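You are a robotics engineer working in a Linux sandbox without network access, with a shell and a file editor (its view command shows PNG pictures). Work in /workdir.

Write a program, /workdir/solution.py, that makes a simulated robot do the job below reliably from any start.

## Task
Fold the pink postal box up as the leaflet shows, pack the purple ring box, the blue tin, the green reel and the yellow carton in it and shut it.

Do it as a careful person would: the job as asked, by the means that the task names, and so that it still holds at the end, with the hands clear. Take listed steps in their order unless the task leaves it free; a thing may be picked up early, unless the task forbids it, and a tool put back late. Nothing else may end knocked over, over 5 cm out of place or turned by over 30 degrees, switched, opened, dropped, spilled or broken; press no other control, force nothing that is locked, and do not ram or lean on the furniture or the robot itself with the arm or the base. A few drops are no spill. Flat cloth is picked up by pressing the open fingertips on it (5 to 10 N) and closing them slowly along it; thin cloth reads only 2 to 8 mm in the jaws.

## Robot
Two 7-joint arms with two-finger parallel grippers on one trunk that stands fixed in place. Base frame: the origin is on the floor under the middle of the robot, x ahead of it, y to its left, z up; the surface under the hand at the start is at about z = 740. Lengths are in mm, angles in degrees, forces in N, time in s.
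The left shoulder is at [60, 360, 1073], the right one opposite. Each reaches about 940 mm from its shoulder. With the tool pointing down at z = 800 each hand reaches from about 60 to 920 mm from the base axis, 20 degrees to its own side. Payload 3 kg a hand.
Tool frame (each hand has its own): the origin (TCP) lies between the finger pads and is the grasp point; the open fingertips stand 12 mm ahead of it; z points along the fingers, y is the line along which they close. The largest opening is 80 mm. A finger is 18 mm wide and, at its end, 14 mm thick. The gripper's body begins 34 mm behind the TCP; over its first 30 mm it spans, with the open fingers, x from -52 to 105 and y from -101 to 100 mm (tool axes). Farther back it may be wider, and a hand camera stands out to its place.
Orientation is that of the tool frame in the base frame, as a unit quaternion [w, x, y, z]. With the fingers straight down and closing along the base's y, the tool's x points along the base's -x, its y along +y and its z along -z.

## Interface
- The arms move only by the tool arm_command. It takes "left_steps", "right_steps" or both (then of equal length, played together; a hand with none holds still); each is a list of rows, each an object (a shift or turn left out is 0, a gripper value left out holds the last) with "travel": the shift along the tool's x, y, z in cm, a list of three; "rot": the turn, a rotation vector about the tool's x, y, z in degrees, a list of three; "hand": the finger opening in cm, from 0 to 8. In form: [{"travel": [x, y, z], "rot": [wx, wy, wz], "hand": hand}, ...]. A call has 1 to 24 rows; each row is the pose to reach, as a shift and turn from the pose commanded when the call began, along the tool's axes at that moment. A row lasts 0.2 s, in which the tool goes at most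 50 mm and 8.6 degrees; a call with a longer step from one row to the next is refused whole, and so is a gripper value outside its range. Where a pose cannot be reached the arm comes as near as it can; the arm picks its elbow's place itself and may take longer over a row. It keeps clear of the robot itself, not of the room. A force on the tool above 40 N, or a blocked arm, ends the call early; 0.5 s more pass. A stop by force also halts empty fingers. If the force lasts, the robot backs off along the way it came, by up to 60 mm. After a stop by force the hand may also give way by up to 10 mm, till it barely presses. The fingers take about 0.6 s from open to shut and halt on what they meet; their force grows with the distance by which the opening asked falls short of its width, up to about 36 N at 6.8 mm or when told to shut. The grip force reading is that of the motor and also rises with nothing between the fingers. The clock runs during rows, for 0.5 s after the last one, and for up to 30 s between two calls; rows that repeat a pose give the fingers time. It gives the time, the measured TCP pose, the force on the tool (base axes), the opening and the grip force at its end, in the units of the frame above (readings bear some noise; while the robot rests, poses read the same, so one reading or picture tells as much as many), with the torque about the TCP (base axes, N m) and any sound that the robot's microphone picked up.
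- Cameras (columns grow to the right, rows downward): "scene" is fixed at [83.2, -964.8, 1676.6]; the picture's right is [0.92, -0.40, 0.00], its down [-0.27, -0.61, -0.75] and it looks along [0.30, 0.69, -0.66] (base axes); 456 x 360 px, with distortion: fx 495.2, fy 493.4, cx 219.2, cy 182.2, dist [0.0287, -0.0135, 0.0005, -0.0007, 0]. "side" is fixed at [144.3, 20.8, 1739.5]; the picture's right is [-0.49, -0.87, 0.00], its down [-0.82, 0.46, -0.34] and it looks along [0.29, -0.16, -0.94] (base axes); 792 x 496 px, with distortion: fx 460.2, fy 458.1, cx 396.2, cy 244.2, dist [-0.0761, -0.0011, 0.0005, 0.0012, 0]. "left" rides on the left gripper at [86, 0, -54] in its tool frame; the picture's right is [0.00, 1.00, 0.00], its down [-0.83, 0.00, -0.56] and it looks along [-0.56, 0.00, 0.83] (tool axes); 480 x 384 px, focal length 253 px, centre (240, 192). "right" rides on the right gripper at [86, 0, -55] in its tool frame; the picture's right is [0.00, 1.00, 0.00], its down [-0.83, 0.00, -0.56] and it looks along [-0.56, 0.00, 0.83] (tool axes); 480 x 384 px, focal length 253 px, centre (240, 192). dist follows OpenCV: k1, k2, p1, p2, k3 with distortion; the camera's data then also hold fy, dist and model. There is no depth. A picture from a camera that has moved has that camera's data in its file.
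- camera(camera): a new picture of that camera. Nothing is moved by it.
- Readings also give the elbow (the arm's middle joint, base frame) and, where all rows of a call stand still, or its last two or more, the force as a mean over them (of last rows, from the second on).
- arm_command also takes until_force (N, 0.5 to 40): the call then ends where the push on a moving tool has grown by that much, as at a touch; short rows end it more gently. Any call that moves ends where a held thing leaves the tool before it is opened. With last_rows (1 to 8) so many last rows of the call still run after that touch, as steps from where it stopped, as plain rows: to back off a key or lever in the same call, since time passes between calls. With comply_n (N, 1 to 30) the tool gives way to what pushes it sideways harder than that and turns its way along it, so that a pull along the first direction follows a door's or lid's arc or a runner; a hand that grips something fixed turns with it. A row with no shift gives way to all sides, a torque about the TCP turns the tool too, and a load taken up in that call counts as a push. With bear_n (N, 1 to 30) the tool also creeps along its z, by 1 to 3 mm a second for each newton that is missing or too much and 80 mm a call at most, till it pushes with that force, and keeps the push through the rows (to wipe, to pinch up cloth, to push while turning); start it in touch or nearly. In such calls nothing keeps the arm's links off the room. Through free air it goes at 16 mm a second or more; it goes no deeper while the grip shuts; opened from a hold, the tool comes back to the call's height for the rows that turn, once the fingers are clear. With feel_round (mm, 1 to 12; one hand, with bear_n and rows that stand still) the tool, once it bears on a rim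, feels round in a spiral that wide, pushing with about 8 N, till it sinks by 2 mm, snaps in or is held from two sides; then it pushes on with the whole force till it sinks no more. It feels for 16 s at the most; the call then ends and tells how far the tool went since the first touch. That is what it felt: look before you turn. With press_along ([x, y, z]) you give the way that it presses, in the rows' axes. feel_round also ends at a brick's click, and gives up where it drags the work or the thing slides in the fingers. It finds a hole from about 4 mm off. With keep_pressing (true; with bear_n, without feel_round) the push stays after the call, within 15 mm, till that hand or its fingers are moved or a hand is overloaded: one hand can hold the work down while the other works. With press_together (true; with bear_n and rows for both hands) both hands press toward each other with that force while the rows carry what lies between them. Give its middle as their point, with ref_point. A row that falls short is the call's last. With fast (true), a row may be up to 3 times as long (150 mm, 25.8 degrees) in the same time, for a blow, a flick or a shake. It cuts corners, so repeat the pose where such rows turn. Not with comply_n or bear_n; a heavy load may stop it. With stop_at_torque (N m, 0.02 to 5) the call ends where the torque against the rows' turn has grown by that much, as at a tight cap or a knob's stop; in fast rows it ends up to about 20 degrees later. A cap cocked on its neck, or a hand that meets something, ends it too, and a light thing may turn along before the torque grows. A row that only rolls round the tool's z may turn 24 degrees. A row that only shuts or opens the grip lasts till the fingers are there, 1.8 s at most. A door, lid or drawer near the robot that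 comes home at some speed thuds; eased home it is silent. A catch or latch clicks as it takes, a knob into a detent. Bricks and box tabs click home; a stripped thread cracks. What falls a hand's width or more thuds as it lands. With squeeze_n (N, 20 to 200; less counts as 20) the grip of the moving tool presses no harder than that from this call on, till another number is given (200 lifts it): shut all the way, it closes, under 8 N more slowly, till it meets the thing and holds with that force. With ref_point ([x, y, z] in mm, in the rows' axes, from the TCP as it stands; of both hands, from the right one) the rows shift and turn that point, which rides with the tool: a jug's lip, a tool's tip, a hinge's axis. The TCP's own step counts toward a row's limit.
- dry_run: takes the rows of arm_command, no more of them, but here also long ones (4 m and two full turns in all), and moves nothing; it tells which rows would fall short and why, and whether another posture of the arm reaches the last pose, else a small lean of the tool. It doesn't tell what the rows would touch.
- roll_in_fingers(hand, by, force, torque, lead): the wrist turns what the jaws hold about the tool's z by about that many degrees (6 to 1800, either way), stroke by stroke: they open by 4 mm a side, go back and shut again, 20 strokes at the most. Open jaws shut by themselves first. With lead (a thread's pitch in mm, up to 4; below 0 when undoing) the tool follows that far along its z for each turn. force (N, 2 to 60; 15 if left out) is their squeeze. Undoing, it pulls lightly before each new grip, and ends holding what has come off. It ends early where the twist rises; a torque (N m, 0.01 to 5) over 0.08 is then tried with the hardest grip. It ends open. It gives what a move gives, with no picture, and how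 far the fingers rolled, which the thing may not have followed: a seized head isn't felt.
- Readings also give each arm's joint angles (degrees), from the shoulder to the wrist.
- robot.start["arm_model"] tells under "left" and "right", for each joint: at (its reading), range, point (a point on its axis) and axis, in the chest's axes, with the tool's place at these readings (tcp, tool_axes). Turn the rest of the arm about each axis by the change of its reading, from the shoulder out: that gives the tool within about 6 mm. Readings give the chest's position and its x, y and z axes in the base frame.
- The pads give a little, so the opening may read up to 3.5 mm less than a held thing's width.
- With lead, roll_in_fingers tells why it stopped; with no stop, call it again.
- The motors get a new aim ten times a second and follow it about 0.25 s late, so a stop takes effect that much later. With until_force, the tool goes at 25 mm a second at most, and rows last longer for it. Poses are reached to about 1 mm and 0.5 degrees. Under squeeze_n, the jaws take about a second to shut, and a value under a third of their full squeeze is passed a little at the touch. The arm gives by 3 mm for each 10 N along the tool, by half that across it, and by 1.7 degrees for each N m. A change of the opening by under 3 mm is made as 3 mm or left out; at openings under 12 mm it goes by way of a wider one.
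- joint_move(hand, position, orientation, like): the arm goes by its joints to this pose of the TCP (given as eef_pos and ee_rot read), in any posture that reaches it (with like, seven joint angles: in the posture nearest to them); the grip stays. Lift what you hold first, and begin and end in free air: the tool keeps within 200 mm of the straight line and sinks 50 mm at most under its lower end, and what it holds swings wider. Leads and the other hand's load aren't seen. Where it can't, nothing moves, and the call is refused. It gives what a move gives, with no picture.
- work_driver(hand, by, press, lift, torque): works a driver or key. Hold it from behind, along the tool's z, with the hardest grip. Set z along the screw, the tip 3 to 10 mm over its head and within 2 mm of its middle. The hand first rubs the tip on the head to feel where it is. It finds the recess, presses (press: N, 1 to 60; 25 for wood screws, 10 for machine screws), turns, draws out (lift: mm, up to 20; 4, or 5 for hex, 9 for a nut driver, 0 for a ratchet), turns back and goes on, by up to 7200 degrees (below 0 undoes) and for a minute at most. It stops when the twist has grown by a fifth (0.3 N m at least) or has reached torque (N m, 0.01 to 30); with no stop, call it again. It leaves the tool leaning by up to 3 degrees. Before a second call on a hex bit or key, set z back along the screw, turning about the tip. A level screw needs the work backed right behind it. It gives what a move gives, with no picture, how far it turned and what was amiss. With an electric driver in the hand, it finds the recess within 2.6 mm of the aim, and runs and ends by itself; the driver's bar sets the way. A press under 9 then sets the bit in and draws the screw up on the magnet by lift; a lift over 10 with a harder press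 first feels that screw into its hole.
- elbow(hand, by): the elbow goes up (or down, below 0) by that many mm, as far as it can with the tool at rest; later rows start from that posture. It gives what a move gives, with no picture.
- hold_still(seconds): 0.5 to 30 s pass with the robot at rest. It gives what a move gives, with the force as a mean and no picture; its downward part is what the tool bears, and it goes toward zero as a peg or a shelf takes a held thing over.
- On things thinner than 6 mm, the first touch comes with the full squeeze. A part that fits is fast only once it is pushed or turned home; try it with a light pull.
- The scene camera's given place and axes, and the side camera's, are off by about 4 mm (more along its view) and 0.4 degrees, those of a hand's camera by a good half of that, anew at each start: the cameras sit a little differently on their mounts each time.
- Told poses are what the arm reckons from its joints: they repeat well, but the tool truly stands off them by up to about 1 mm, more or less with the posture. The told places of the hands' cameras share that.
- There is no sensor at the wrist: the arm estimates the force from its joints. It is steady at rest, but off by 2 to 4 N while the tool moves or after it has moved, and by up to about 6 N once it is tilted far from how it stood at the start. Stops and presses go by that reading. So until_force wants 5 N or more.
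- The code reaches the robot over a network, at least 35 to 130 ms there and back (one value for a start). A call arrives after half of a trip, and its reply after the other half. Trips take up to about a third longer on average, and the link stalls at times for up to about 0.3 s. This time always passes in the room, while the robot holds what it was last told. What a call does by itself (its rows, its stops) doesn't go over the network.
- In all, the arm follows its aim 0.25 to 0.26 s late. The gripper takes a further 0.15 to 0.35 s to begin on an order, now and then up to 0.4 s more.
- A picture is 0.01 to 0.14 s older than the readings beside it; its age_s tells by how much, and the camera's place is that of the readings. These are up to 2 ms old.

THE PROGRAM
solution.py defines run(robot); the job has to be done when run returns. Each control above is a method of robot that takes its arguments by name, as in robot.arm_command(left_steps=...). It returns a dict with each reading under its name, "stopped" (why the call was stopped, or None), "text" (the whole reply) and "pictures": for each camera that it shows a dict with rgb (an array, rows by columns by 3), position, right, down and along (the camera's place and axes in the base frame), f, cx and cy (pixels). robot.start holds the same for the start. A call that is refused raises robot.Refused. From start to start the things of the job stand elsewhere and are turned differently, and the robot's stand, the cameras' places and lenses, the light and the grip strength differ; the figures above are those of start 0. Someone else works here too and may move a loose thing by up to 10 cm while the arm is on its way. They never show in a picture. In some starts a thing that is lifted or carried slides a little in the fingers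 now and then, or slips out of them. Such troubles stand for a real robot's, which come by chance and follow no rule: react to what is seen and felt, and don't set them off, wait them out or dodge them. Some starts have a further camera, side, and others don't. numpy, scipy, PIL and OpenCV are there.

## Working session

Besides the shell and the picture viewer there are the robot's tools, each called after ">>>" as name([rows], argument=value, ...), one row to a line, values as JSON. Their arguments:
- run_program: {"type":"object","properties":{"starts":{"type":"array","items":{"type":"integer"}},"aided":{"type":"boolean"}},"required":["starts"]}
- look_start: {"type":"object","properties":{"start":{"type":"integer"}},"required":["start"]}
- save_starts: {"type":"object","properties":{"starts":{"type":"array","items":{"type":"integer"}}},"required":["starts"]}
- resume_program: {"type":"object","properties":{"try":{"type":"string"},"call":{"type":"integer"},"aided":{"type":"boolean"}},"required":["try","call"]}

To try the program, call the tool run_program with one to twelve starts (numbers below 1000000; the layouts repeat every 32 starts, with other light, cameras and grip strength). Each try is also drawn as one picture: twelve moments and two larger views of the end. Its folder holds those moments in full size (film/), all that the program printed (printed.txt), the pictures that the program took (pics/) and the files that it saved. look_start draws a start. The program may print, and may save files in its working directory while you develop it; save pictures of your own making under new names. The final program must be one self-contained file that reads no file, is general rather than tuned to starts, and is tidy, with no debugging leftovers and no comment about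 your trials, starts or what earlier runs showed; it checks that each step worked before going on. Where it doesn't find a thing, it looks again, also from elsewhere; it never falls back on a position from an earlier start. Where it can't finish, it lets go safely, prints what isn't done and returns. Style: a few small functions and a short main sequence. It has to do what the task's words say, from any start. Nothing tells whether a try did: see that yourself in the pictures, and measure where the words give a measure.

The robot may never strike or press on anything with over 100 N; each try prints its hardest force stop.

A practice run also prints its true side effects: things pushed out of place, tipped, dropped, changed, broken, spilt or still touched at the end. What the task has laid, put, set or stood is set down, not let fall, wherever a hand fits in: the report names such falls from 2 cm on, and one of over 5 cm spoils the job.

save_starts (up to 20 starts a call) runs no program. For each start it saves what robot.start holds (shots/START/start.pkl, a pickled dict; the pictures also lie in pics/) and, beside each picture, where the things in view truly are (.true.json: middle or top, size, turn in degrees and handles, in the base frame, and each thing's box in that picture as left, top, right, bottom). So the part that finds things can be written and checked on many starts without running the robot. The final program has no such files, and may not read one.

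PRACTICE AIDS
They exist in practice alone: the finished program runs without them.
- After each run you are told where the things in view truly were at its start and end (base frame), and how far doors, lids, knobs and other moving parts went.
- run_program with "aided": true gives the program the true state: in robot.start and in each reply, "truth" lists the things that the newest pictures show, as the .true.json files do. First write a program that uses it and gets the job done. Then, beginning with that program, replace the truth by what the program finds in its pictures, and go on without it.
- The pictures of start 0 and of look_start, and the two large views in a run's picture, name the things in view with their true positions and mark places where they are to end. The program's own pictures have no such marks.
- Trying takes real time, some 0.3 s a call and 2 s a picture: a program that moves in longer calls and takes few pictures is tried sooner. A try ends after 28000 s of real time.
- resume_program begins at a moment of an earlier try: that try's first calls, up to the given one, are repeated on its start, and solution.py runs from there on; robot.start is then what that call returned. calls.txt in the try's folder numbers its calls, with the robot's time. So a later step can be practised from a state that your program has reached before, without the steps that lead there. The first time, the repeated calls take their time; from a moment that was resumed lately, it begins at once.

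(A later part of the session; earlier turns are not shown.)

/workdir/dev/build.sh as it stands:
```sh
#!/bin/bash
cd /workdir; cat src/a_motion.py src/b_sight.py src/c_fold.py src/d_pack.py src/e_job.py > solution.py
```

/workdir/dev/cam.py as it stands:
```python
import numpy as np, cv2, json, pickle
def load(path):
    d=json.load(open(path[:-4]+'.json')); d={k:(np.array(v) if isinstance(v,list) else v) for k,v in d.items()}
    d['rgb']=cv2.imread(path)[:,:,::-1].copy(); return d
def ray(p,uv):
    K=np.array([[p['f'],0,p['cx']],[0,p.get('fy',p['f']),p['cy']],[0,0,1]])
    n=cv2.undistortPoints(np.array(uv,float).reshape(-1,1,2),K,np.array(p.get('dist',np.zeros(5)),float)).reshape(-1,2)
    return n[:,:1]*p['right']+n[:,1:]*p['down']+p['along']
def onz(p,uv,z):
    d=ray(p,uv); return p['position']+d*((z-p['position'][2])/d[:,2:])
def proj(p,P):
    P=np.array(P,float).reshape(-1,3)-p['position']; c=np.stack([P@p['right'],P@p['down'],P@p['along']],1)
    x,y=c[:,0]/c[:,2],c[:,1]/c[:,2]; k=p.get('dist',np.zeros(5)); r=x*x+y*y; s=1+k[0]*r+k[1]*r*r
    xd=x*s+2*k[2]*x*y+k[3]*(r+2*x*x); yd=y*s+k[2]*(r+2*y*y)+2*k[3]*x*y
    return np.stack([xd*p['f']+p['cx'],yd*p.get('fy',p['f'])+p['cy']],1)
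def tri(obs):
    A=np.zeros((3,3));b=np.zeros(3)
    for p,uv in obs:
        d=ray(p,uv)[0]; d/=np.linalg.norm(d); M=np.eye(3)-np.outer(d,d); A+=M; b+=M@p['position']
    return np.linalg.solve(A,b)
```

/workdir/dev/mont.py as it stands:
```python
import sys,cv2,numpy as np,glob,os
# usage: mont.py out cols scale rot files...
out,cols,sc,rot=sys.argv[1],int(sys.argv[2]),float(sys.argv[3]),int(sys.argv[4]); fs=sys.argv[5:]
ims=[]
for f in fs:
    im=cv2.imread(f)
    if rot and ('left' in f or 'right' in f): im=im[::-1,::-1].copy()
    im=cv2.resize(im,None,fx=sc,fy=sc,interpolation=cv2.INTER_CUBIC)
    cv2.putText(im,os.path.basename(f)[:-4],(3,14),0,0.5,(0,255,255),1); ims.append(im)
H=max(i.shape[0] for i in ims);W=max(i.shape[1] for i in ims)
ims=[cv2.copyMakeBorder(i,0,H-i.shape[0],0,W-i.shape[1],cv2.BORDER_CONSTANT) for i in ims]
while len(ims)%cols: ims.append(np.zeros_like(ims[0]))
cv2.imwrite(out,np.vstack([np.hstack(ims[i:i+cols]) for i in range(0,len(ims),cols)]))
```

```bash
cd /workdir && for s in 1039 1045 1042; do python dev/again.py runs/139_start$s > /tmp/ag/139_start$s.txt 2>&1; done; for s in 1039 1045; do sed -n '/pack the/,$p' /tmp/ag/139_start$s.txt | cut -c1-140; done; python - <<'E'
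for r in ('1042','1047'):
    L=[l.split() for l in open(f'runs/139_start{r}/calls.txt')]
    L=[l for l in L if l[0].isdigit()]
    out=[];t=0;cur=[]
    for l in L:
        if l[3]=='camera':
            if cur: out.append((cur[0][0],' '.join(c[1] for c in cur)));cur=[]
        else: cur.append((l[0],{'arm_command':'','joint_move':'J','hold_still':'H'}[l[3]]+'%.1f'%(float(l[1])-t)))
        t=float(l[1])
    print(r)
    for o in out:
        if len(o[1])>25: print('  ',*o)
E
sed -n '/roll the/,/pack the/p' /tmp/ag/139_start1042.txt | cut -c1-170
a=$(grep "spot.*carton" /tmp/ag/139_start1039.txt | tail -1 | awk '{print $2}'); b=$(grep "spot.*carton" /tmp/ag/139_start1045.txt | tail -1 | awk '{print $2}')
la=$(grep "look" /tmp/ag/139_start1039.txt | tail -2 | awk '{print "runs/139_start1039/pics/"$2}'); lb=$(grep "look" /tmp/ag/139_start1045.txt | tail -2 | awk '{print "runs/139_start1045/pics/"$2}')
python dev/mont.py /tmp/m.png 3 1.0 0 runs/139_start1039/pics/$a $la runs/139_start1045/pics/$b $lb
```

```text
pack the things
  > stand_tray
  look 301_right.png {'x': 478.7, 'y': -39.3, 'yaw': -89.6, 'base': 0.6, 'back': 37.8}
  spot 306_left.png ring box [501. 345.] 0 [42.0, 42.0, 30.0] [-384.   25.]
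  > pick_up
  look 317_right.png {'x': 478.9, 'y': -39.7, 'yaw': -89.6, 'back': 37.8}
  spot 321_left.png ring box [515.  -2.] 90 [42.0, 42.0, 30.0] [-38.  36.]
  spot 323_left.png tin [625. 259.] 112 [45.0, 45.0, 23.0] [-298.  148.]
  > pick_up
  look 334_right.png {'x': 478.8, 'y': -39.5, 'yaw': -89.6, 'back': 37.7}
  spot 338_left.png tin [464.  -3.] 101 [45.0, 45.0, 23.0] [-36. -15.]
  spot 341_right.png reel [ 600. -425.] -1 [44.0, 44.0, 20.0] [386. 119.]
  > pick_up
  look 352_right.png {'x': 478.9, 'y': -39.4, 'yaw': -89.6, 'back': 37.7}
  spot 355_left.png reel [510. -75.] 86 [44.0, 44.0, 20.0] [36. 31.]
  spot 359_right.png carton [ 489. -426.] 118 [50.0, 36.0, 22.0] [387.   7.]
  > pick_up
  look 370_right.png {'x': 478.7, 'y': -39.2, 'yaw': -89.6, 'back': 37.6}
  spot 375_left.png carton [464. -77.] 91 [50.0, 36.0, 22.0] [ 38. -15.]
shut the lid
  > turn_tray
  look 389_right.png {'x': 500.3, 'y': -38.4, 'yaw': 0.1, 'back': 37.7}
  > shut_lid
  look 404_right.png {'x': 500.8, 'y': -38.3, 'yaw': 0.5, 'back': 87.0, 'lid': 103.3, 'flap': 85.0}
pack the things
  > stand_tray
  look 325_right.png {'x': 426.6, 'y': -39.5, 'yaw': -90.8, 'base': 0.2, 'back': 34.1}
  spot 329_left.png ring box [600. 345.] 0 [42.0, 42.0, 30.0] [-387.  168.]
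  > pick_up
  look 340_right.png {'x': 426.5, 'y': -39.7, 'yaw': -90.8, 'back': 34.1}
  spot 343_left.png ring box [463.  -3.] -1 [42.0, 42.0, 30.0] [-37.  36.]
  spot 346_left.png tin [450. 345.] 3 [45.0, 45.0, 23.0] [-385.   17.]
  > pick_up
  look 357_right.png {'x': 426.5, 'y': -39.5, 'yaw': -90.9, 'back': 34.0}
  spot 360_left.png tin [412.  -4.] -1 [45.0, 45.0, 23.0] [-36. -15.]
  spot 363_right.png reel [ 651. -425.] 45 [44.0, 44.0, 20.0] [382. 230.]
  > pick_up
  look 375_right.png {'x': 426.4, 'y': -39.7, 'yaw': -90.8, 'back': 34.1}
  spot 378_left.png reel [460. -77.] 45 [44.0, 44.0, 20.0] [37. 34.]
  spot 381_right.png carton [ 500. -427.] 72 [50.0, 36.0, 22.0] [386.  79.]
  > pick_up
  look 393_right.png {'x': 426.6, 'y': -39.8, 'yaw': -90.8, 'back': 34.1}
  spot 398_left.png carton [411. -77.] 89 [50.0, 36.0, 22.0] [ 37. -15.]
shut the lid
  > turn_tray
  look 410_right.png {'x': 499.5, 'y': -40.6, 'yaw': -0.1, 'back': 34.2}
  > shut_lid
  look 425_right.png {'x': 499.7, 'y': -41.1, 'yaw': -0.4, 'back': 87.4, 'lid': 93.3, 'flap': 85.0}
1042
   15 1.3 2.6 1.8 4.9 3.0 1.8 1.4 3.7
   28 1.3 2.6 1.8 2.7 3.0 1.4 1.3 3.6
   66 7.1 2.5 2.7 5.4 5.4 2.8 1.5 4.2
   76 5.3 1.9 2.8 5.4 5.3 3.0 1.5 4.2
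   86 5.5 2.7 5.4 1.0 H10.6 2.9 1.5 3.0
   96 4.3 2.8 5.4 1.0 H10.5 2.8 1.5 3.0
   106 3.5 J1.1 5.5 1.6 1.4 5.4 1.9 H4.6 3.4 5.3 3.6 H4.6 3.3 1.4 1.4 4.9
   124 3.5 J1.4 6.4 1.5 1.4 5.4 2.0 H4.5 3.4 5.4 3.6 H4.5 3.4 1.2 1.3 5.0
   147 3.6 5.9 1.8 1.4 5.0 5.7 5.3 3.8 2.0 4.6 0.9 1.9 1.0 2.5 1.8 1.4 1.4 4.1 3.2 2.2 1.4 1.2 2.1 3.2
   173 3.9 7.1 1.2 1.6 1.3 2.6 3.2 H3.5 1.8 6.6 2.5 0.9 1.2 1.4 1.3 1.4 1.2 J1.6 4.7
   194 6.4 2.4 3.0 5.4 5.3 2.6 1.6 4.3
   204 1.3 J1.2 4.4 2.8 4.4 H2.6 2.7 1.6 1.3 J1.3 3.2
   217 6.6 2.8 2.8 5.4 5.3 2.0 1.6 1.2 J2.1 4.7
   229 7.7 2.7 2.7 5.4 5.4 2.7 1.6 1.3 J1.5 4.8
   241 5.3 2.8 5.9 H2.6 4.3 1.6 1.9 J2.4 3.0
   252 5.7 2.8 5.8 H2.5 3.6 1.7 1.3 J1.5 2.8
   263 3.7 5.6 1.5 1.4 2.0 1.4 1.3 2.0 J0.8 6.1
   280 1.3 2.5 2.0 2.8 2.9 3.6 1.2 1.5 5.0
   296 1.3 2.6 1.8 3.1 3.0 3.6 1.4 1.3 5.2
   313 1.4 2.6 2.0 3.3 3.0 3.7 1.4 1.5 4.8
   330 1.5 2.5 1.8 1.0 J1.3 4.9 3.0 3.6 1.1 1.4 4.9
   346 2.1 5.5 2.2 1.5 1.4 4.2 1.4 1.3 4.6
   357 5.7 1.9 5.4 2.2 5.4 1.5 2.4 4.1 2.0 H8.6 2.5 4.4
1047
   10 1.4 2.6 1.9 3.9 3.0 1.9 1.4 4.2
   23 1.5 2.6 2.2 3.6 3.0 1.9 1.6 3.8
   61 6.1 2.1 3.2 5.5 5.4 2.8 1.7 4.2
   71 5.8 2.0 2.9 5.4 5.4 3.0 1.6 4.3
   81 4.5 2.9 5.6 1.0 H10.6 2.9 1.8 3.0
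   91 4.4 2.9 5.4 1.0 H10.7 2.8 1.6 3.1
   101 3.4 J0.9 5.6 1.7 1.2 5.5 2.1 H4.6 3.5 5.4 3.7 H4.6 3.4 1.5 1.4 1.4 J1.3 4.6
   121 3.6 J1.4 5.4 1.7 1.4 5.4 2.1 H4.6 3.6 5.5 3.6 H4.7 3.6 1.4 1.5 5.0
   144 3.7 5.6 1.9 1.4 5.0 5.4 5.4 3.9 2.0 4.7 1.0 2.7 1.7 1.3 1.4 4.6 3.2 2.7 1.5 1.2 2.2 3.3
   168 4.0 6.3 1.7 1.4 3.0 3.5 H3.6 2.0 6.2 2.6 1.4 1.5 2.6 1.3 J1.7 5.5
   186 4.8 2.6 3.1 5.4 5.4 2.6 1.7 1.4 J1.3 4.1
   198 4.7 2.8 4.8 H2.6 2.8 1.7 1.3 J1.9 3.3
   209 6.7 3.4 2.8 5.5 5.4 2.0 1.7 1.2 J2.7 4.8
   221 6.7 2.9 2.8 5.5 5.4 2.0 1.7 1.2 J1.9 4.8
   233 5.0 2.8 6.2 H2.6 3.7 1.6 1.2 J2.0 3.1
   244 5.3 3.7 5.9 H2.6 3.7 1.6 1.2 J1.7 2.9
   255 3.7 5.5 1.6 1.4 2.1 2.0 1.5 1.2 J0.9 5.6
   272 1.4 2.6 2.0 3.2 3.2 3.6 1.5 1.5 4.9
   288 1.4 2.7 1.9 2.8 3.1 3.9 1.5 1.4 5.0
   305 1.5 2.9 1.9 3.7 3.0 3.6 1.9 1.4 5.0
   322 1.4 2.7 1.9 3.8 3.2 3.7 1.4 1.4 4.9
   336 2.2 5.4 2.3 1.6 1.4 4.3 1.4 1.4 4.8
   347 6.5 2.1 5.4 2.3 5.4 1.6 2.5 3.4 2.1 H8.6 2.6 4.7
roll the front wall
  > tip_forward
  > sweep_front
  > pinch_front
  > seat_tabs
  look 210_right.png {'x': 583.1, 'y': -36.3, 'yaw': -93.3, 'front': 90.6, 'top': 84.9, 'inner': 95.0, 'left side': 88.7, 'right side': 87.3}
fold the back wall
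  > crease_back
  look 233_right.png {'x': 513.7, 'y': -38.4, 'yaw': -90.6, 'base': 32.5, 'back': 0.2}
fold the flap
  > lift_flap
  look 244_right.png {'x': 512.9, 'y': -36.8, 'yaw': -91.3, 'flap': 24.9, 'base': 32.5, 'back': 0.2}
  > crease_flap
  look 258_right.png {'x': 512.8, 'y': -37.0, 'yaw': -91.3, 'flap': 65.5, 'base': 32.3, 'back': 0.0}
fold the wings
  > lift_wing
  look 271_right.png {'x': 513.5, 'y': -37.3, 'yaw': -91.4, 'left wing': 23.6, 'base': 32.3, 'back': 0.0}
  > lift_wing
  look 284_right.png {'x': 513.9, 'y': -37.4, 'yaw': -91.4, 'right wing': 21.2, 'base': 32.3, 'back': -0.0}
  > crease_wing
  look 296_right.png {'x': 514.7, 'y': -37.3, 'yaw': -91.5, 'left wing': 94.4, 'base': 32.1, 'back': -0.1}
  > crease_wing
  look 308_right.png {'x': 514.7, 'y': -37.4, 'yaw': -91.4, 'right wing': 94.3, 'base': 32.3, 'back': 0.0}
pack the things
```

View /tmp/m.png

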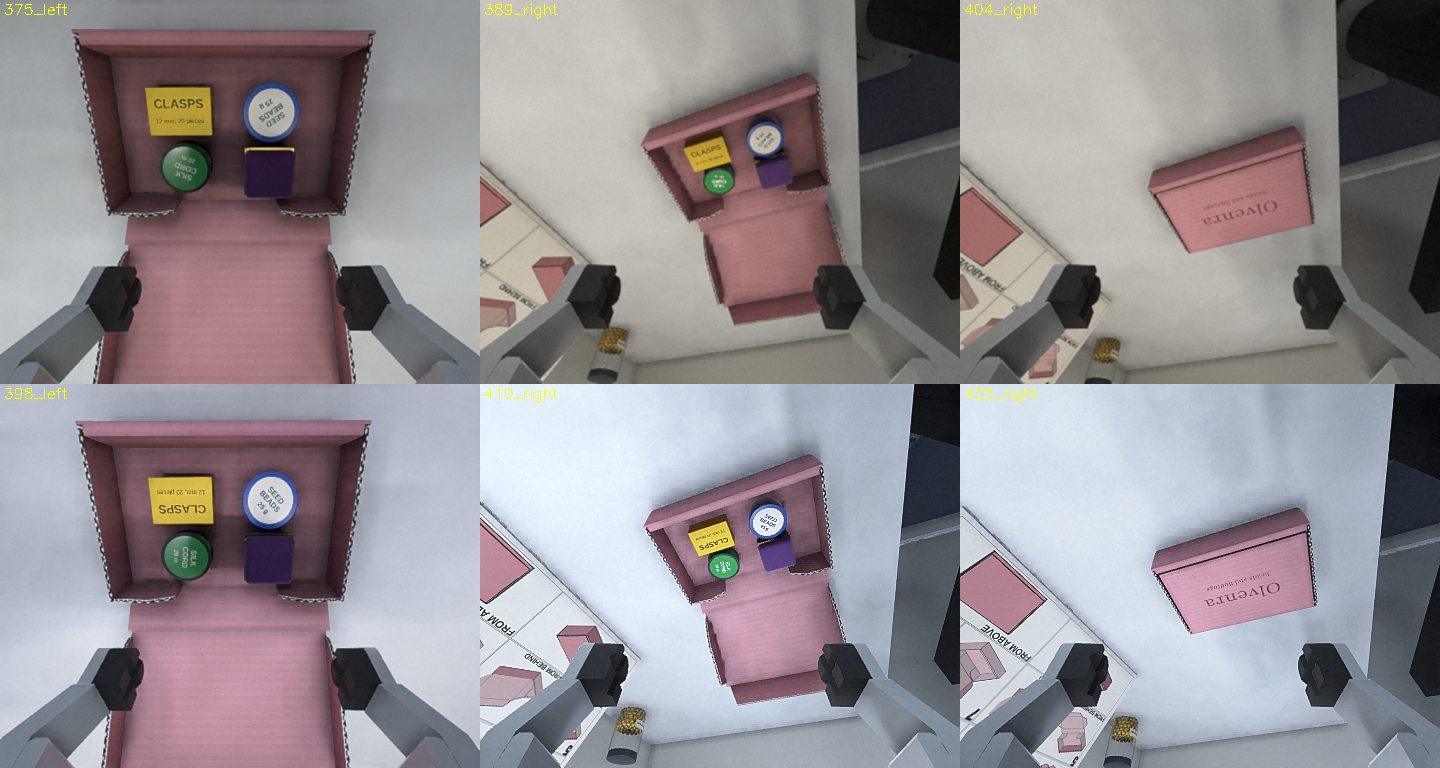

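```bash
cd /workdir && sed -n '175,190p' runs/139_start1042/calls.txt; cat > solution.py <<'E'
def run(robot):
    show=lambda t,r: print(t,r['right_eef_pos'],r['right_force'],r['left_eef_pos'],r['left_force'],r['left_opening'],r.get('stopped'))
    show('start',robot.start)
    for i in range(3): show('hold',robot.hold_still(seconds=0.5))
    show('open',robot.arm_command(left_steps=[{'hand':2.4}]*2))
    show('hold',robot.hold_still(seconds=0.5))
E
```

```text
175 450.1 s arm_command
176 451.7 s arm_command
177 453.0 s arm_command
178 455.6 s arm_command
179 458.8 s arm_command
180 462.3 s hold_still
181 464.1 s arm_command
182 470.7 s arm_command
183 473.2 s arm_command
184 474.1 s arm_command
185 475.3 s arm_command
186 476.7 s arm_command
187 478.0 s arm_command
188 479.4 s arm_command
189 480.6 s arm_command
190 482.2 s joint_move
```

>>> resume_program(try="139_start1042", call=183)

```text
start 1042: the program ran to its end; ended at 479 s after 5 calls; force stops 0; side effects: postal lid is still touched; picture: runs/140_start1042/film.png
truly, at the start (base frame, mm): pink postal box middle [553.0, -151.0, 741.0], turned -79.0 degrees; purple ring box middle [574.0, 59.0, 755.0], turned 126.0 degrees; pink postal box inside top [555.0, -151.0, 743.0], turned -79.0 degrees; blue tin middle [807.0, 254.0, 751.0], turned 90.0 degrees; green reel middle [513.0, -455.0, 750.0], turned -8.0 degrees; yellow carton middle [774.0, -406.0, 751.0], turned -143.0 degrees; pink postal box left lid wing middle [703.0, -11.0, 741.0], turned to 0.0 degrees (shut 90.0, open 0.0); pink postal box left back ear middle [616.0, -18.0, 741.0], turned to 0.0 degrees (shut 90.0, open 0.0); pink postal box right front ear middle [487.0, -284.0, 741.0], turned to -0.0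 degrees (shut 90.0, open 0.0); pink postal box left side middle [530.0, -35.0, 741.0], turned to 0.0 degrees (shut 90.0, open 0.0); pink postal box right side middle [576.0, -267.0, 741.0], turned to 0.0 degrees (shut 90.0, open 0.0); pink postal box inner wall middle [418.0, -178.0, 741.0], turned to -0.0 degrees (shut 90.0, open 0.0); pink postal box wall top middle [442.0, -173.0, 741.0], turned to -0.0 degrees (shut 90.0, open 0.0); pink postal box front wall middle [466.0, -168.0, 741.0], turned to -0.0 degrees (shut 90.0, open 0.0); pink postal box lid middle [721.0, -118.0, 741.0], turned to -0.0 degrees (shut 90.0, open 0.0); pink postal box back wall middle [639.0, -134.0, 741.0], turned to -0.0 degrees (shut 90.0, open 0.0)
truly, at the end (base frame, mm): pink postal box middle [525.0, -40.0, 776.0], turned -90.0 degrees; purple ring box middle [571.0, 344.0, 755.0], turned 180.0 degrees; pink postal box inside top [527.0, -40.0, 777.0], turned -90.0 degrees; blue tin middle [671.0, 284.0, 751.0], turned 101.0 degrees; green reel middle [513.0, -455.0, 750.0], turned -8.0 degrees; yellow carton middle [774.0, -406.0, 751.0], turned -143.0 degrees; pink postal box left side middle [535.0, 57.0, 795.0], turned to 89.5 degrees (shut 90.0, open 0.0); pink postal box left front ear middle [481.0, 29.0, 828.0], turned to 89.5 degrees (shut 90.0, open 0.0); pink postal box right lid wing middle [689.0, -147.0, 742.0], turned to 1.5 degrees (shut 90.0, open 0.0); pink postal box lid middle [686.0, -39.0, 741.0], turned to 0.0 degrees (shut 90.0, open 0.0); pink postal box lid flap middle [765.0, -39.0, 742.0], turned to 1.3 degrees (shut 90.0, open 0.0); pink postal box left back ear middle [590.0, 32.0, 761.0], turned to 88.5 degrees (shut 90.0, open 0.0); pink postal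 box wall top middle [493.0, -40.0, 846.0], turned to 87.8 degrees (shut 90.0, open 0.0); pink postal box inner wall middle [485.0, -40.0, 826.0], turned to 91.3 degrees (shut 90.0, open 0.0); pink postal box front wall middle [479.0, -40.0, 830.0], turned to 89.3 degrees (shut 90.0, open 0.0); pink postal box right back ear middle [591.0, -112.0, 761.0], turned to 86.5 degrees (shut 90.0, open 0.0)
truly, parts that move: pink postal box left lid wing turns from 90 (shut) to 0 (open) degrees: 0 at the start, 0 to 0.7 on the way, 0.7 at the end; pink postal box left back ear turns from 90 (shut) to 0 (open) degrees: 0 at the start, 0 to 154.4 on the way, 88.5 at the end; pink postal box right front ear turns from 90 (shut) to 0 (open) degrees: -0 at the start, -0 to 153.1 on the way, 89.5 at the end; pink postal box left side turns from 90 (shut) to 0 (open) degrees: 0 at the start, 0 to 132.9 on the way, 89.5 at the end; pink postal box right side turns from 90 (shut) to 0 (open) degrees: 0 at the start, 0 to 132.4 on the way, 89.1 at the end; pink postal box inner wall turns from 90 (shut) to 0 (open) degrees: -0 at the start, -0 to 109.7 on the way, 91.3 at the end; pink postal box wall top turns from 90 (shut) to 0 (open) degrees: -0 at the start, -0 to 92.7 on the way, 87.8 at the end; pink postal box front wall turns from 90 (shut) to 0 (open) degrees: -0 at the start, -0 to 91.6 on the way, 89.3 at the end
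start [702.8, -99.3, 757.1] [-7.0, -3.1, 17.0] [526.0, 56.5, 823.0] [3.4, 2.8, -4.7] 2.9 None
hold [702.8, -99.2, 757.1] [-6.7, -3.1, 16.8] [525.9, 56.5, 823.0] [3.6, 2.6, -4.6] 2.9 None
hold [702.8, -99.2, 757.1] [-6.7, -3.0, 16.8] [525.9, 56.5, 823.0] [3.5, 2.7, -4.6] 2.9 None
hold [702.9, -99.2, 757.1] [-6.6, -3.1, 16.7] [525.9, 56.5, 823.0] [3.6, 2.7, -4.7] 2.9 None
open [703.7, -99.2, 756.9] [-4.1, -3.1, 13.9] [525.5, 56.2, 823.6] [-0.4, 3.0, -1.4] 24.0 None
hold [703.7, -99.2, 756.9] [-4.0, -3.0, 13.9] [525.6, 56.2, 823.6] [-0.3, 3.1, -1.4] 24.0 None
```

```bash
cd /workdir && bash dev/build.sh && cmp solution.py dev/solution_139.py && echo restored
```

```text
restored
```

```bash
cd /workdir && cat > solution.py <<'E'
def run(robot):
    print(robot.start['text'][:1200])
E
```

```text
(no output)
```

>>> resume_program(try="139_start1042", call=184)

```text
start 1042: the program ran to its end; ended at 474 s after 0 calls; force stops 1, the hardest at 40 N; side effects: postal lid is still touched; picture: runs/141_start1042/film.png
truly, at the start (base frame, mm): pink postal box middle [553.0, -151.0, 741.0], turned -79.0 degrees; purple ring box middle [574.0, 59.0, 755.0], turned 126.0 degrees; pink postal box inside top [555.0, -151.0, 743.0], turned -79.0 degrees; blue tin middle [807.0, 254.0, 751.0], turned 90.0 degrees; green reel middle [513.0, -455.0, 750.0], turned -8.0 degrees; yellow carton middle [774.0, -406.0, 751.0], turned -143.0 degrees; pink postal box left lid wing middle [703.0, -11.0, 741.0], turned to 0.0 degrees (shut 90.0, open 0.0); pink postal box left back ear middle [616.0, -18.0, 741.0], turned to 0.0 degrees (shut 90.0, open 0.0); pink postal box right front ear middle [487.0, -284.0, 741.0], turned to -0.0 degrees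 (shut 90.0, open 0.0); pink postal box left side middle [530.0, -35.0, 741.0], turned to 0.0 degrees (shut 90.0, open 0.0); pink postal box right side middle [576.0, -267.0, 741.0], turned to 0.0 degrees (shut 90.0, open 0.0); pink postal box inner wall middle [418.0, -178.0, 741.0], turned to -0.0 degrees (shut 90.0, open 0.0); pink postal box wall top middle [442.0, -173.0, 741.0], turned to -0.0 degrees (shut 90.0, open 0.0); pink postal box front wall middle [466.0, -168.0, 741.0], turned to -0.0 degrees (shut 90.0, open 0.0); pink postal box lid middle [721.0, -118.0, 741.0], turned to -0.0 degrees (shut 90.0, open 0.0); pink postal box back wall middle [639.0, -134.0, 741.0], turned to -0.0 degrees (shut 90.0, open 0.0)
truly, at the end (base frame, mm): pink postal box middle [524.0, -40.0, 776.0], turned -90.0 degrees; purple ring box middle [571.0, 344.0, 755.0], turned 180.0 degrees; pink postal box inside top [527.0, -40.0, 777.0], turned -90.0 degrees; blue tin middle [671.0, 284.0, 751.0], turned 101.0 degrees; green reel middle [513.0, -455.0, 750.0], turned -8.0 degrees; yellow carton middle [774.0, -406.0, 751.0], turned -143.0 degrees; pink postal box left side middle [535.0, 57.0, 795.0], turned to 89.6 degrees (shut 90.0, open 0.0); pink postal box left front ear middle [481.0, 29.0, 828.0], turned to 89.5 degrees (shut 90.0, open 0.0); pink postal box right lid wing middle [689.0, -147.0, 742.0], turned to 1.1 degrees (shut 90.0, open 0.0); pink postal box lid middle [686.0, -39.0, 741.0], turned to -0.0 degrees (shut 90.0, open 0.0); pink postal box lid flap middle [764.0, -39.0, 742.0], turned to 1.3 degrees (shut 90.0, open 0.0); pink postal box left back ear middle [590.0, 32.0, 761.0], turned to 88.5 degrees (shut 90.0, open 0.0); pink postal box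 wall top middle [493.0, -40.0, 846.0], turned to 87.8 degrees (shut 90.0, open 0.0); pink postal box inner wall middle [485.0, -40.0, 826.0], turned to 91.3 degrees (shut 90.0, open 0.0); pink postal box front wall middle [479.0, -40.0, 830.0], turned to 89.3 degrees (shut 90.0, open 0.0); pink postal box right back ear middle [591.0, -112.0, 761.0], turned to 86.5 degrees (shut 90.0, open 0.0)
truly, parts that move: pink postal box left lid wing turns from 90 (shut) to 0 (open) degrees: 0 at the start, 0 to 0 on the way, 0 at the end; pink postal box left back ear turns from 90 (shut) to 0 (open) degrees: 0 at the start, 0 to 88.6 on the way, 88.5 at the end; pink postal box right front ear turns from 90 (shut) to 0 (open) degrees: -0 at the start, -0 to -0 on the way, -0 at the end; pink postal box left side turns from 90 (shut) to 0 (open) degrees: 0 at the start, 0 to 89.6 on the way, 89.6 at the end; pink postal box right side turns from 90 (shut) to 0 (open) degrees: 0 at the start, 0 to 0 on the way, 0 at the end; pink postal box inner wall turns from 90 (shut) to 0 (open) degrees: -0 at the start, -0 to 91.3 on the way, 91.3 at the end; pink postal box wall top turns from 90 (shut) to 0 (open) degrees: -0 at the start, -0 to 87.8 on the way, 87.8 at the end; pink postal box front wall turns from 90 (shut) to 0 (open) degrees: -0 at the start, -0 to 89.3 on the way, 89.3 at the end
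time: 474.1
left_eef_pos: [525.8, 56.2, 822.4]
left_ee_rot: [-0.001, 0.998, 0.0, -0.061]
left_force: [0.8, 2.5, -1.1]
left_mean force: [2.94, 2.8, -4.09]
left_wrist_torque: [-0.23, 0.28, -0.04]
left_opening: 24.0
left_gripper_force: 0.0
left_joint angles: [4.8, 30.1, 27.2, 120.7, -15.6, 39.5, -137.7]
left_elbow: [278.0, 304.1, 1310.0]
right_eef_pos: [703.2, -99.7, 757.0]
right_ee_rot: [0.108, -0.698, 0.7, 0.106]
right_force: [-1.2, -1.3, 3.9]
right_mean force: [-6.61, -3.15, 17.03]
right_wrist_torque: [-0.02, -0.18, -0.08]
right_opening: 20.2
right_gripper_force: 0.6
right_joint angles: [6.9, 51.0, 14.7, 94.3, 10.3, 31.1, -82.7]
right_elbow: [351.1, -304.0, 1210.0]
left joints allow a turn about the tool's z of: [100.0, -300.0]
chest position: [-0.0, -0.1, 1072.9]
chest axes: [[1.0, 0.0, 0.0], [0.0, 1.0, 0.0], [0.0, 0.0, 1.0]]
stops so far: 1, the hardest at 40 N
stopped in row 1 (right hand): the force on the tool passed its limit at 40 N (the readings are from after the stop); the commanded pose is now the measured one
```

```bash
cd /workdir && bash dev/build.sh && cmp solution.py dev/solution_139.py && echo restored
```

```text
restored
```

```bash
cd /workdir && cmp solution.py dev/solution_139.py
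```

```text
(no output)
```

>>> run_program(starts=[1048,1049,1050,1051,1052,1053,1054,1055,1056,1057,1058])

```text
start 1048: the program ran to its end; ended at 1114 s after 442 calls; force stops 0; side effects: none; picture: runs/142_start1048/film.png
truly, at the start (base frame, mm): pink postal box middle [526.0, -56.0, 741.0], turned -91.0 degrees; purple ring box middle [663.0, 149.0, 755.0], turned -1.0 degrees; pink postal box inside top [528.0, -56.0, 743.0], turned -91.0 degrees; blue tin middle [442.0, 159.0, 751.0], turned -95.0 degrees; green reel middle [584.0, -327.0, 750.0], turned 133.0 degrees; yellow carton middle [425.0, -323.0, 751.0], turned -119.0 degrees; pink postal box left side middle [529.0, 63.0, 741.0], turned to 0.0 degrees (shut 90.0, open 0.0); pink postal box left back ear middle [616.0, 61.0, 741.0], turned to 0.0 degrees (shut 90.0, open 0.0); pink postal box left front ear middle [438.0, 64.0, 741.0], turned to -0.0 degrees (shut 90.0, open 0.0); pink postal box left lid wing middle [702.0, 49.0, 741.0], turned to 0.0 degrees (shut 90.0, open 0.0); pink postal box right side middle [524.0, -174.0, 741.0], turned to 0.0 degrees (shut 90.0, open 0.0); pink postal box right back ear middle [611.0, -175.0, 741.0], turned to 0.0 degrees (shut 90.0, open 0.0); pink postal box back wall middle [614.0, -57.0, 741.0], turned to -0.0 degrees (shut 90.0, open 0.0); pink postal box front wall middle [438.0, -54.0, 741.0], turned to -0.0 degrees (shut 90.0, open 0.0); pink postal box right front ear middle [434.0, -172.0, 741.0], turned to -0.0 degrees (shut 90.0, open 0.0); pink postal box wall top middle [413.0, -53.0, 741.0], turned to -0.0 degrees (shut 90.0, open 0.0)
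truly, at the end (base frame, mm): pink postal box middle [501.0, -39.0, 741.0], turned 1.0 degrees; pink postal box inside top [501.0, -37.0, 743.0], turned 1.0 degrees; blue tin middle [464.0, -57.0, 754.0], turned 31.0 degrees; green reel middle [538.0, -12.0, 753.0], turned -165.0 degrees; yellow carton middle [538.0, -57.0, 754.0], turned 1.0 degrees; pink postal box wall top middle [502.0, -103.0, 785.0], turned to 89.7 degrees (shut 90.0, open 0.0); pink postal box front wall middle [502.0, -106.0, 763.0], turned to 89.3 degrees (shut 90.0, open 0.0); pink postal box back wall middle [500.0, 29.0, 763.0], turned to 87.2 degrees (shut 90.0, open 0.0); pink postal box inner wall middle [502.0, -99.0, 763.0], turned to 89.3 degrees (shut 90.0, open 0.0); pink postal box lid flap middle [502.0, -94.0, 764.0], turned to 85.3 degrees (shut 90.0, open 0.0); pink postal box left front ear middle [432.0, -103.0, 763.0], turned to 89.5 degrees (shut 90.0, open 0.0); pink postal box lid middle [501.0, -32.0, 783.0], turned to 94.2 degrees (shut 90.0, open 0.0); pink postal box right front ear middle [571.0, -101.0, 763.0], turned to 89.5 degrees (shut 90.0, open 0.0); pink postal box right back ear middle [572.0, 25.0, 763.0], turned to 89.3 degrees (shut 90.0, open 0.0); pink postal box left back ear middle [428.0, 23.0, 763.0], turned to 89.3 degrees (shut 90.0, open 0.0); pink postal box right lid wing middle [592.0, -33.0, 767.0], turned to 94.6 degrees (shut 90.0, open 0.0)
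truly, parts that move: pink postal box left side turns from 90 (shut) to 0 (open) degrees: 0 at the start, 0 to 131.5 on the way, 89.6 at the end; pink postal box left back ear turns from 90 (shut) to 0 (open) degrees: 0 at the start, 0 to 150.5 on the way, 89.3 at the end; pink postal box left front ear turns from 90 (shut) to 0 (open) degrees: -0 at the start, -0 to 153.6 on the way, 89.5 at the end; pink postal box left lid wing turns from 90 (shut) to 0 (open) degrees: 0 at the start, 0 to 164.9 on the way, 93.2 at the end; pink postal box right side turns from 90 (shut) to 0 (open) degrees: 0 at the start, 0 to 133.1 on the way, 89.4 at the end; pink postal box right back ear turns from 90 (shut) to 0 (open) degrees: 0 at the start, 0 to 151.3 on the way, 89.3 at the end; pink postal box back wall turns from 90 (shut) to 0 (open) degrees: -0 at the start, -0.2 to 90.6 on the way, 87.2 at the end; pink postal box front wall turns from 90 (shut) to 0 (open) degrees: -0 at the start, -0 to 91.6 on the way, 89.3 at the end
Drawing back: stopped in row 6 (left hand): the held thing left the tool; the commanded pose is now the measured one
The box is folded, packed and shut.

start 1049: the program ran to its end; ended at 1002 s after 394 calls; force stops 0; side effects: none; picture: runs/142_start1049/film.png
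truly, at the start (base frame, mm): pink postal box middle [665.0, 11.0, 741.0], turned 24.0 degrees; purple ring box middle [687.0, 357.0, 755.0], turned -50.0 degrees; pink postal box inside top [664.0, 12.0, 743.0], turned 24.0 degrees; blue tin middle [819.0, 317.0, 751.0], turned -77.0 degrees; green reel middle [673.0, -314.0, 750.0], turned 41.0 degrees; yellow carton middle [827.0, -201.0, 751.0], turned 63.0 degrees; pink postal box lid flap middle [564.0, 239.0, 741.0], turned to 0.0 degrees (shut 90.0, open 0.0); pink postal box lid middle [595.0, 167.0, 741.0], turned to -0.0 degrees (shut 90.0, open 0.0); pink postal box right lid wing middle [693.0, 213.0, 741.0], turned to 0.0 degrees (shut 90.0, open 0.0); pink postal box left front ear middle [594.0, -120.0, 741.0], turned to -0.0 degrees (shut 90.0, open 0.0); pink postal box back wall middle [629.0, 91.0, 741.0], turned to -0.0 degrees (shut 90.0, open 0.0); pink postal box right back ear middle [737.0, 138.0, 741.0], turned to 0.0 degrees (shut 90.0, open 0.0); pink postal box left lid wing middle [496.0, 126.0, 741.0], turned to 0.0 degrees (shut 90.0, open 0.0); pink postal box inner wall middle [721.0, -115.0, 741.0], turned to 0.0 degrees (shut 90.0, open 0.0); pink postal box wall top middle [711.0, -93.0, 741.0], turned to -0.0 degrees (shut 90.0, open 0.0); pink postal box front wall middle [701.0, -70.0, 741.0], turned to -0.0 degrees (shut 90.0, open 0.0)
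truly, at the end (base frame, mm): pink postal box middle [615.0, -38.0, 741.0], turned 0.0 degrees; pink postal box inside top [615.0, -37.0, 743.0], turned 0.0 degrees; blue tin middle [579.0, -58.0, 754.0], turned 24.0 degrees; green reel middle [653.0, -15.0, 753.0], turned 114.0 degrees; yellow carton middle [651.0, -60.0, 754.0], turned 179.0 degrees; pink postal box wall top middle [615.0, -102.0, 785.0], turned to 89.8 degrees (shut 90.0, open 0.0); pink postal box left front ear middle [545.0, -102.0, 763.0], turned to 89.5 degrees (shut 90.0, open 0.0); pink postal box left back ear middle [542.0, 25.0, 763.0], turned to 89.3 degrees (shut 90.0, open 0.0); pink postal box front wall middle [615.0, -105.0, 763.0], turned to 89.3 degrees (shut 90.0, open 0.0); pink postal box back wall middle [615.0, 29.0, 763.0], turned to 87.2 degrees (shut 90.0, open 0.0); pink postal box inner wall middle [615.0, -98.0, 763.0], turned to 89.3 degrees (shut 90.0, open 0.0); pink postal box lid flap middle [615.0, -93.0, 764.0], turned to 85.0 degrees (shut 90.0, open 0.0); pink postal box lid middle [615.0, -31.0, 783.0], turned to 94.5 degrees (shut 90.0, open 0.0); pink postal box left lid wing middle [523.0, -33.0, 767.0], turned to 92.4 degrees (shut 90.0, open 0.0); pink postal box right front ear middle [684.0, -102.0, 763.0], turned to 89.5 degrees (shut 90.0, open 0.0); pink postal box right back ear middle [687.0, 25.0, 763.0], turned to 89.3 degrees (shut 90.0, open 0.0)
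truly, parts that move: pink postal box lid flap turns from 90 (shut) to 0 (open) degrees: 0 at the start, 0 to 129.2 on the way, 85 at the end; pink postal box lid turns from 90 (shut) to 0 (open) degrees: -0 at the start, -0.3 to 94.5 on the way, 94.5 at the end; pink postal box right lid wing turns from 90 (shut) to 0 (open) degrees: 0 at the start, 0 to 163.3 on the way, 91.2 at the end; pink postal box left front ear turns from 90 (shut) to 0 (open) degrees: -0 at the start, -0 to 154.3 on the way, 89.5 at the end; pink postal box back wall turns from 90 (shut) to 0 (open) degrees: -0 at the start, -0.2 to 90.6 on the way, 87.2 at the end; pink postal box right back ear turns from 90 (shut) to 0 (open) degrees: 0 at the start, 0 to 154 on the way, 89.3 at the end; pink postal box left lid wing turns from 90 (shut) to 0 (open) degrees: 0 at the start, 0 to 165.5 on the way, 92.4 at the end; pink postal box inner wall turns from 90 (shut) to 0 (open) degrees: 0 at the start, 0 to 109.1 on the way, 89.3 at the end
The box is folded, packed and shut.

start 1050: the program ran to its end; ended at 963 s after 371 calls; force stops 0; side effects: none; picture: runs/142_start1050/film.png
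truly, at the start (base frame, mm): pink postal box middle [512.0, 18.0, 741.0], turned -89.0 degrees; purple ring box middle [513.0, 344.0, 755.0], turned 49.0 degrees; pink postal box inside top [514.0, 19.0, 743.0], turned -89.0 degrees; blue tin middle [573.0, 216.0, 751.0], turned 174.0 degrees; green reel middle [392.0, -168.0, 750.0], turned -5.0 degrees; yellow carton middle [551.0, -172.0, 751.0], turned -31.0 degrees; pink postal box right back ear middle [601.0, -98.0, 741.0], turned to 0.0 degrees (shut 90.0, open 0.0); pink postal box right lid wing middle [687.0, -87.0, 741.0], turned to 0.0 degrees (shut 90.0, open 0.0); pink postal box right side middle [513.0, -100.0, 741.0], turned to 0.0 degrees (shut 90.0, open 0.0); pink postal box left back ear middle [598.0, 137.0, 741.0], turned to 0.0 degrees (shut 90.0, open 0.0); pink postal box right front ear middle [423.0, -101.0, 741.0], turned to -0.0 degrees (shut 90.0, open 0.0); pink postal box left side middle [510.0, 137.0, 741.0], turned to 0.0 degrees (shut 90.0, open 0.0); pink postal box left lid wing middle [685.0, 129.0, 741.0], turned to 0.0 degrees (shut 90.0, open 0.0); pink postal box back wall middle [600.0, 20.0, 741.0], turned to -0.0 degrees (shut 90.0, open 0.0); pink postal box lid middle [683.0, 21.0, 741.0], turned to -0.0 degrees (shut 90.0, open 0.0); pink postal box left front ear middle [420.0, 135.0, 741.0], turned to -0.0 degrees (shut 90.0, open 0.0)
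truly, at the end (base frame, mm): pink postal box middle [499.0, -41.0, 741.0], turned 0.0 degrees; purple ring box middle [462.0, -9.0, 758.0], turned -179.0 degrees; pink postal box inside top [499.0, -39.0, 743.0], turned 0.0 degrees; blue tin middle [461.0, -60.0, 754.0], turned -70.0 degrees; green reel middle [535.0, -13.0, 753.0], turned 59.0 degrees; yellow carton middle [535.0, -58.0, 754.0], turned -180.0 degrees; pink postal box wall top middle [499.0, -105.0, 785.0], turned to 90.3 degrees (shut 90.0, open 0.0); pink postal box front wall middle [499.0, -108.0, 763.0], turned to 89.3 degrees (shut 90.0, open 0.0); pink postal box lid flap middle [499.0, -96.0, 766.0], turned to 85.8 degrees (shut 90.0, open 0.0); pink postal box back wall middle [498.0, 27.0, 763.0], turned to 87.1 degrees (shut 90.0, open 0.0); pink postal box inner wall middle [499.0, -101.0, 763.0], turned to 88.8 degrees (shut 90.0, open 0.0); pink postal box lid middle [499.0, -34.0, 784.0], turned to 93.6 degrees (shut 90.0, open 0.0); pink postal box right front ear middle [568.0, -104.0, 763.0], turned to 89.5 degrees (shut 90.0, open 0.0); pink postal box left front ear middle [429.0, -105.0, 763.0], turned to 89.5 degrees (shut 90.0, open 0.0); pink postal box right back ear middle [571.0, 23.0, 763.0], turned to 89.3 degrees (shut 90.0, open 0.0); pink postal box left back ear middle [426.0, 22.0, 763.0], turned to 89.3 degrees (shut 90.0, open 0.0)
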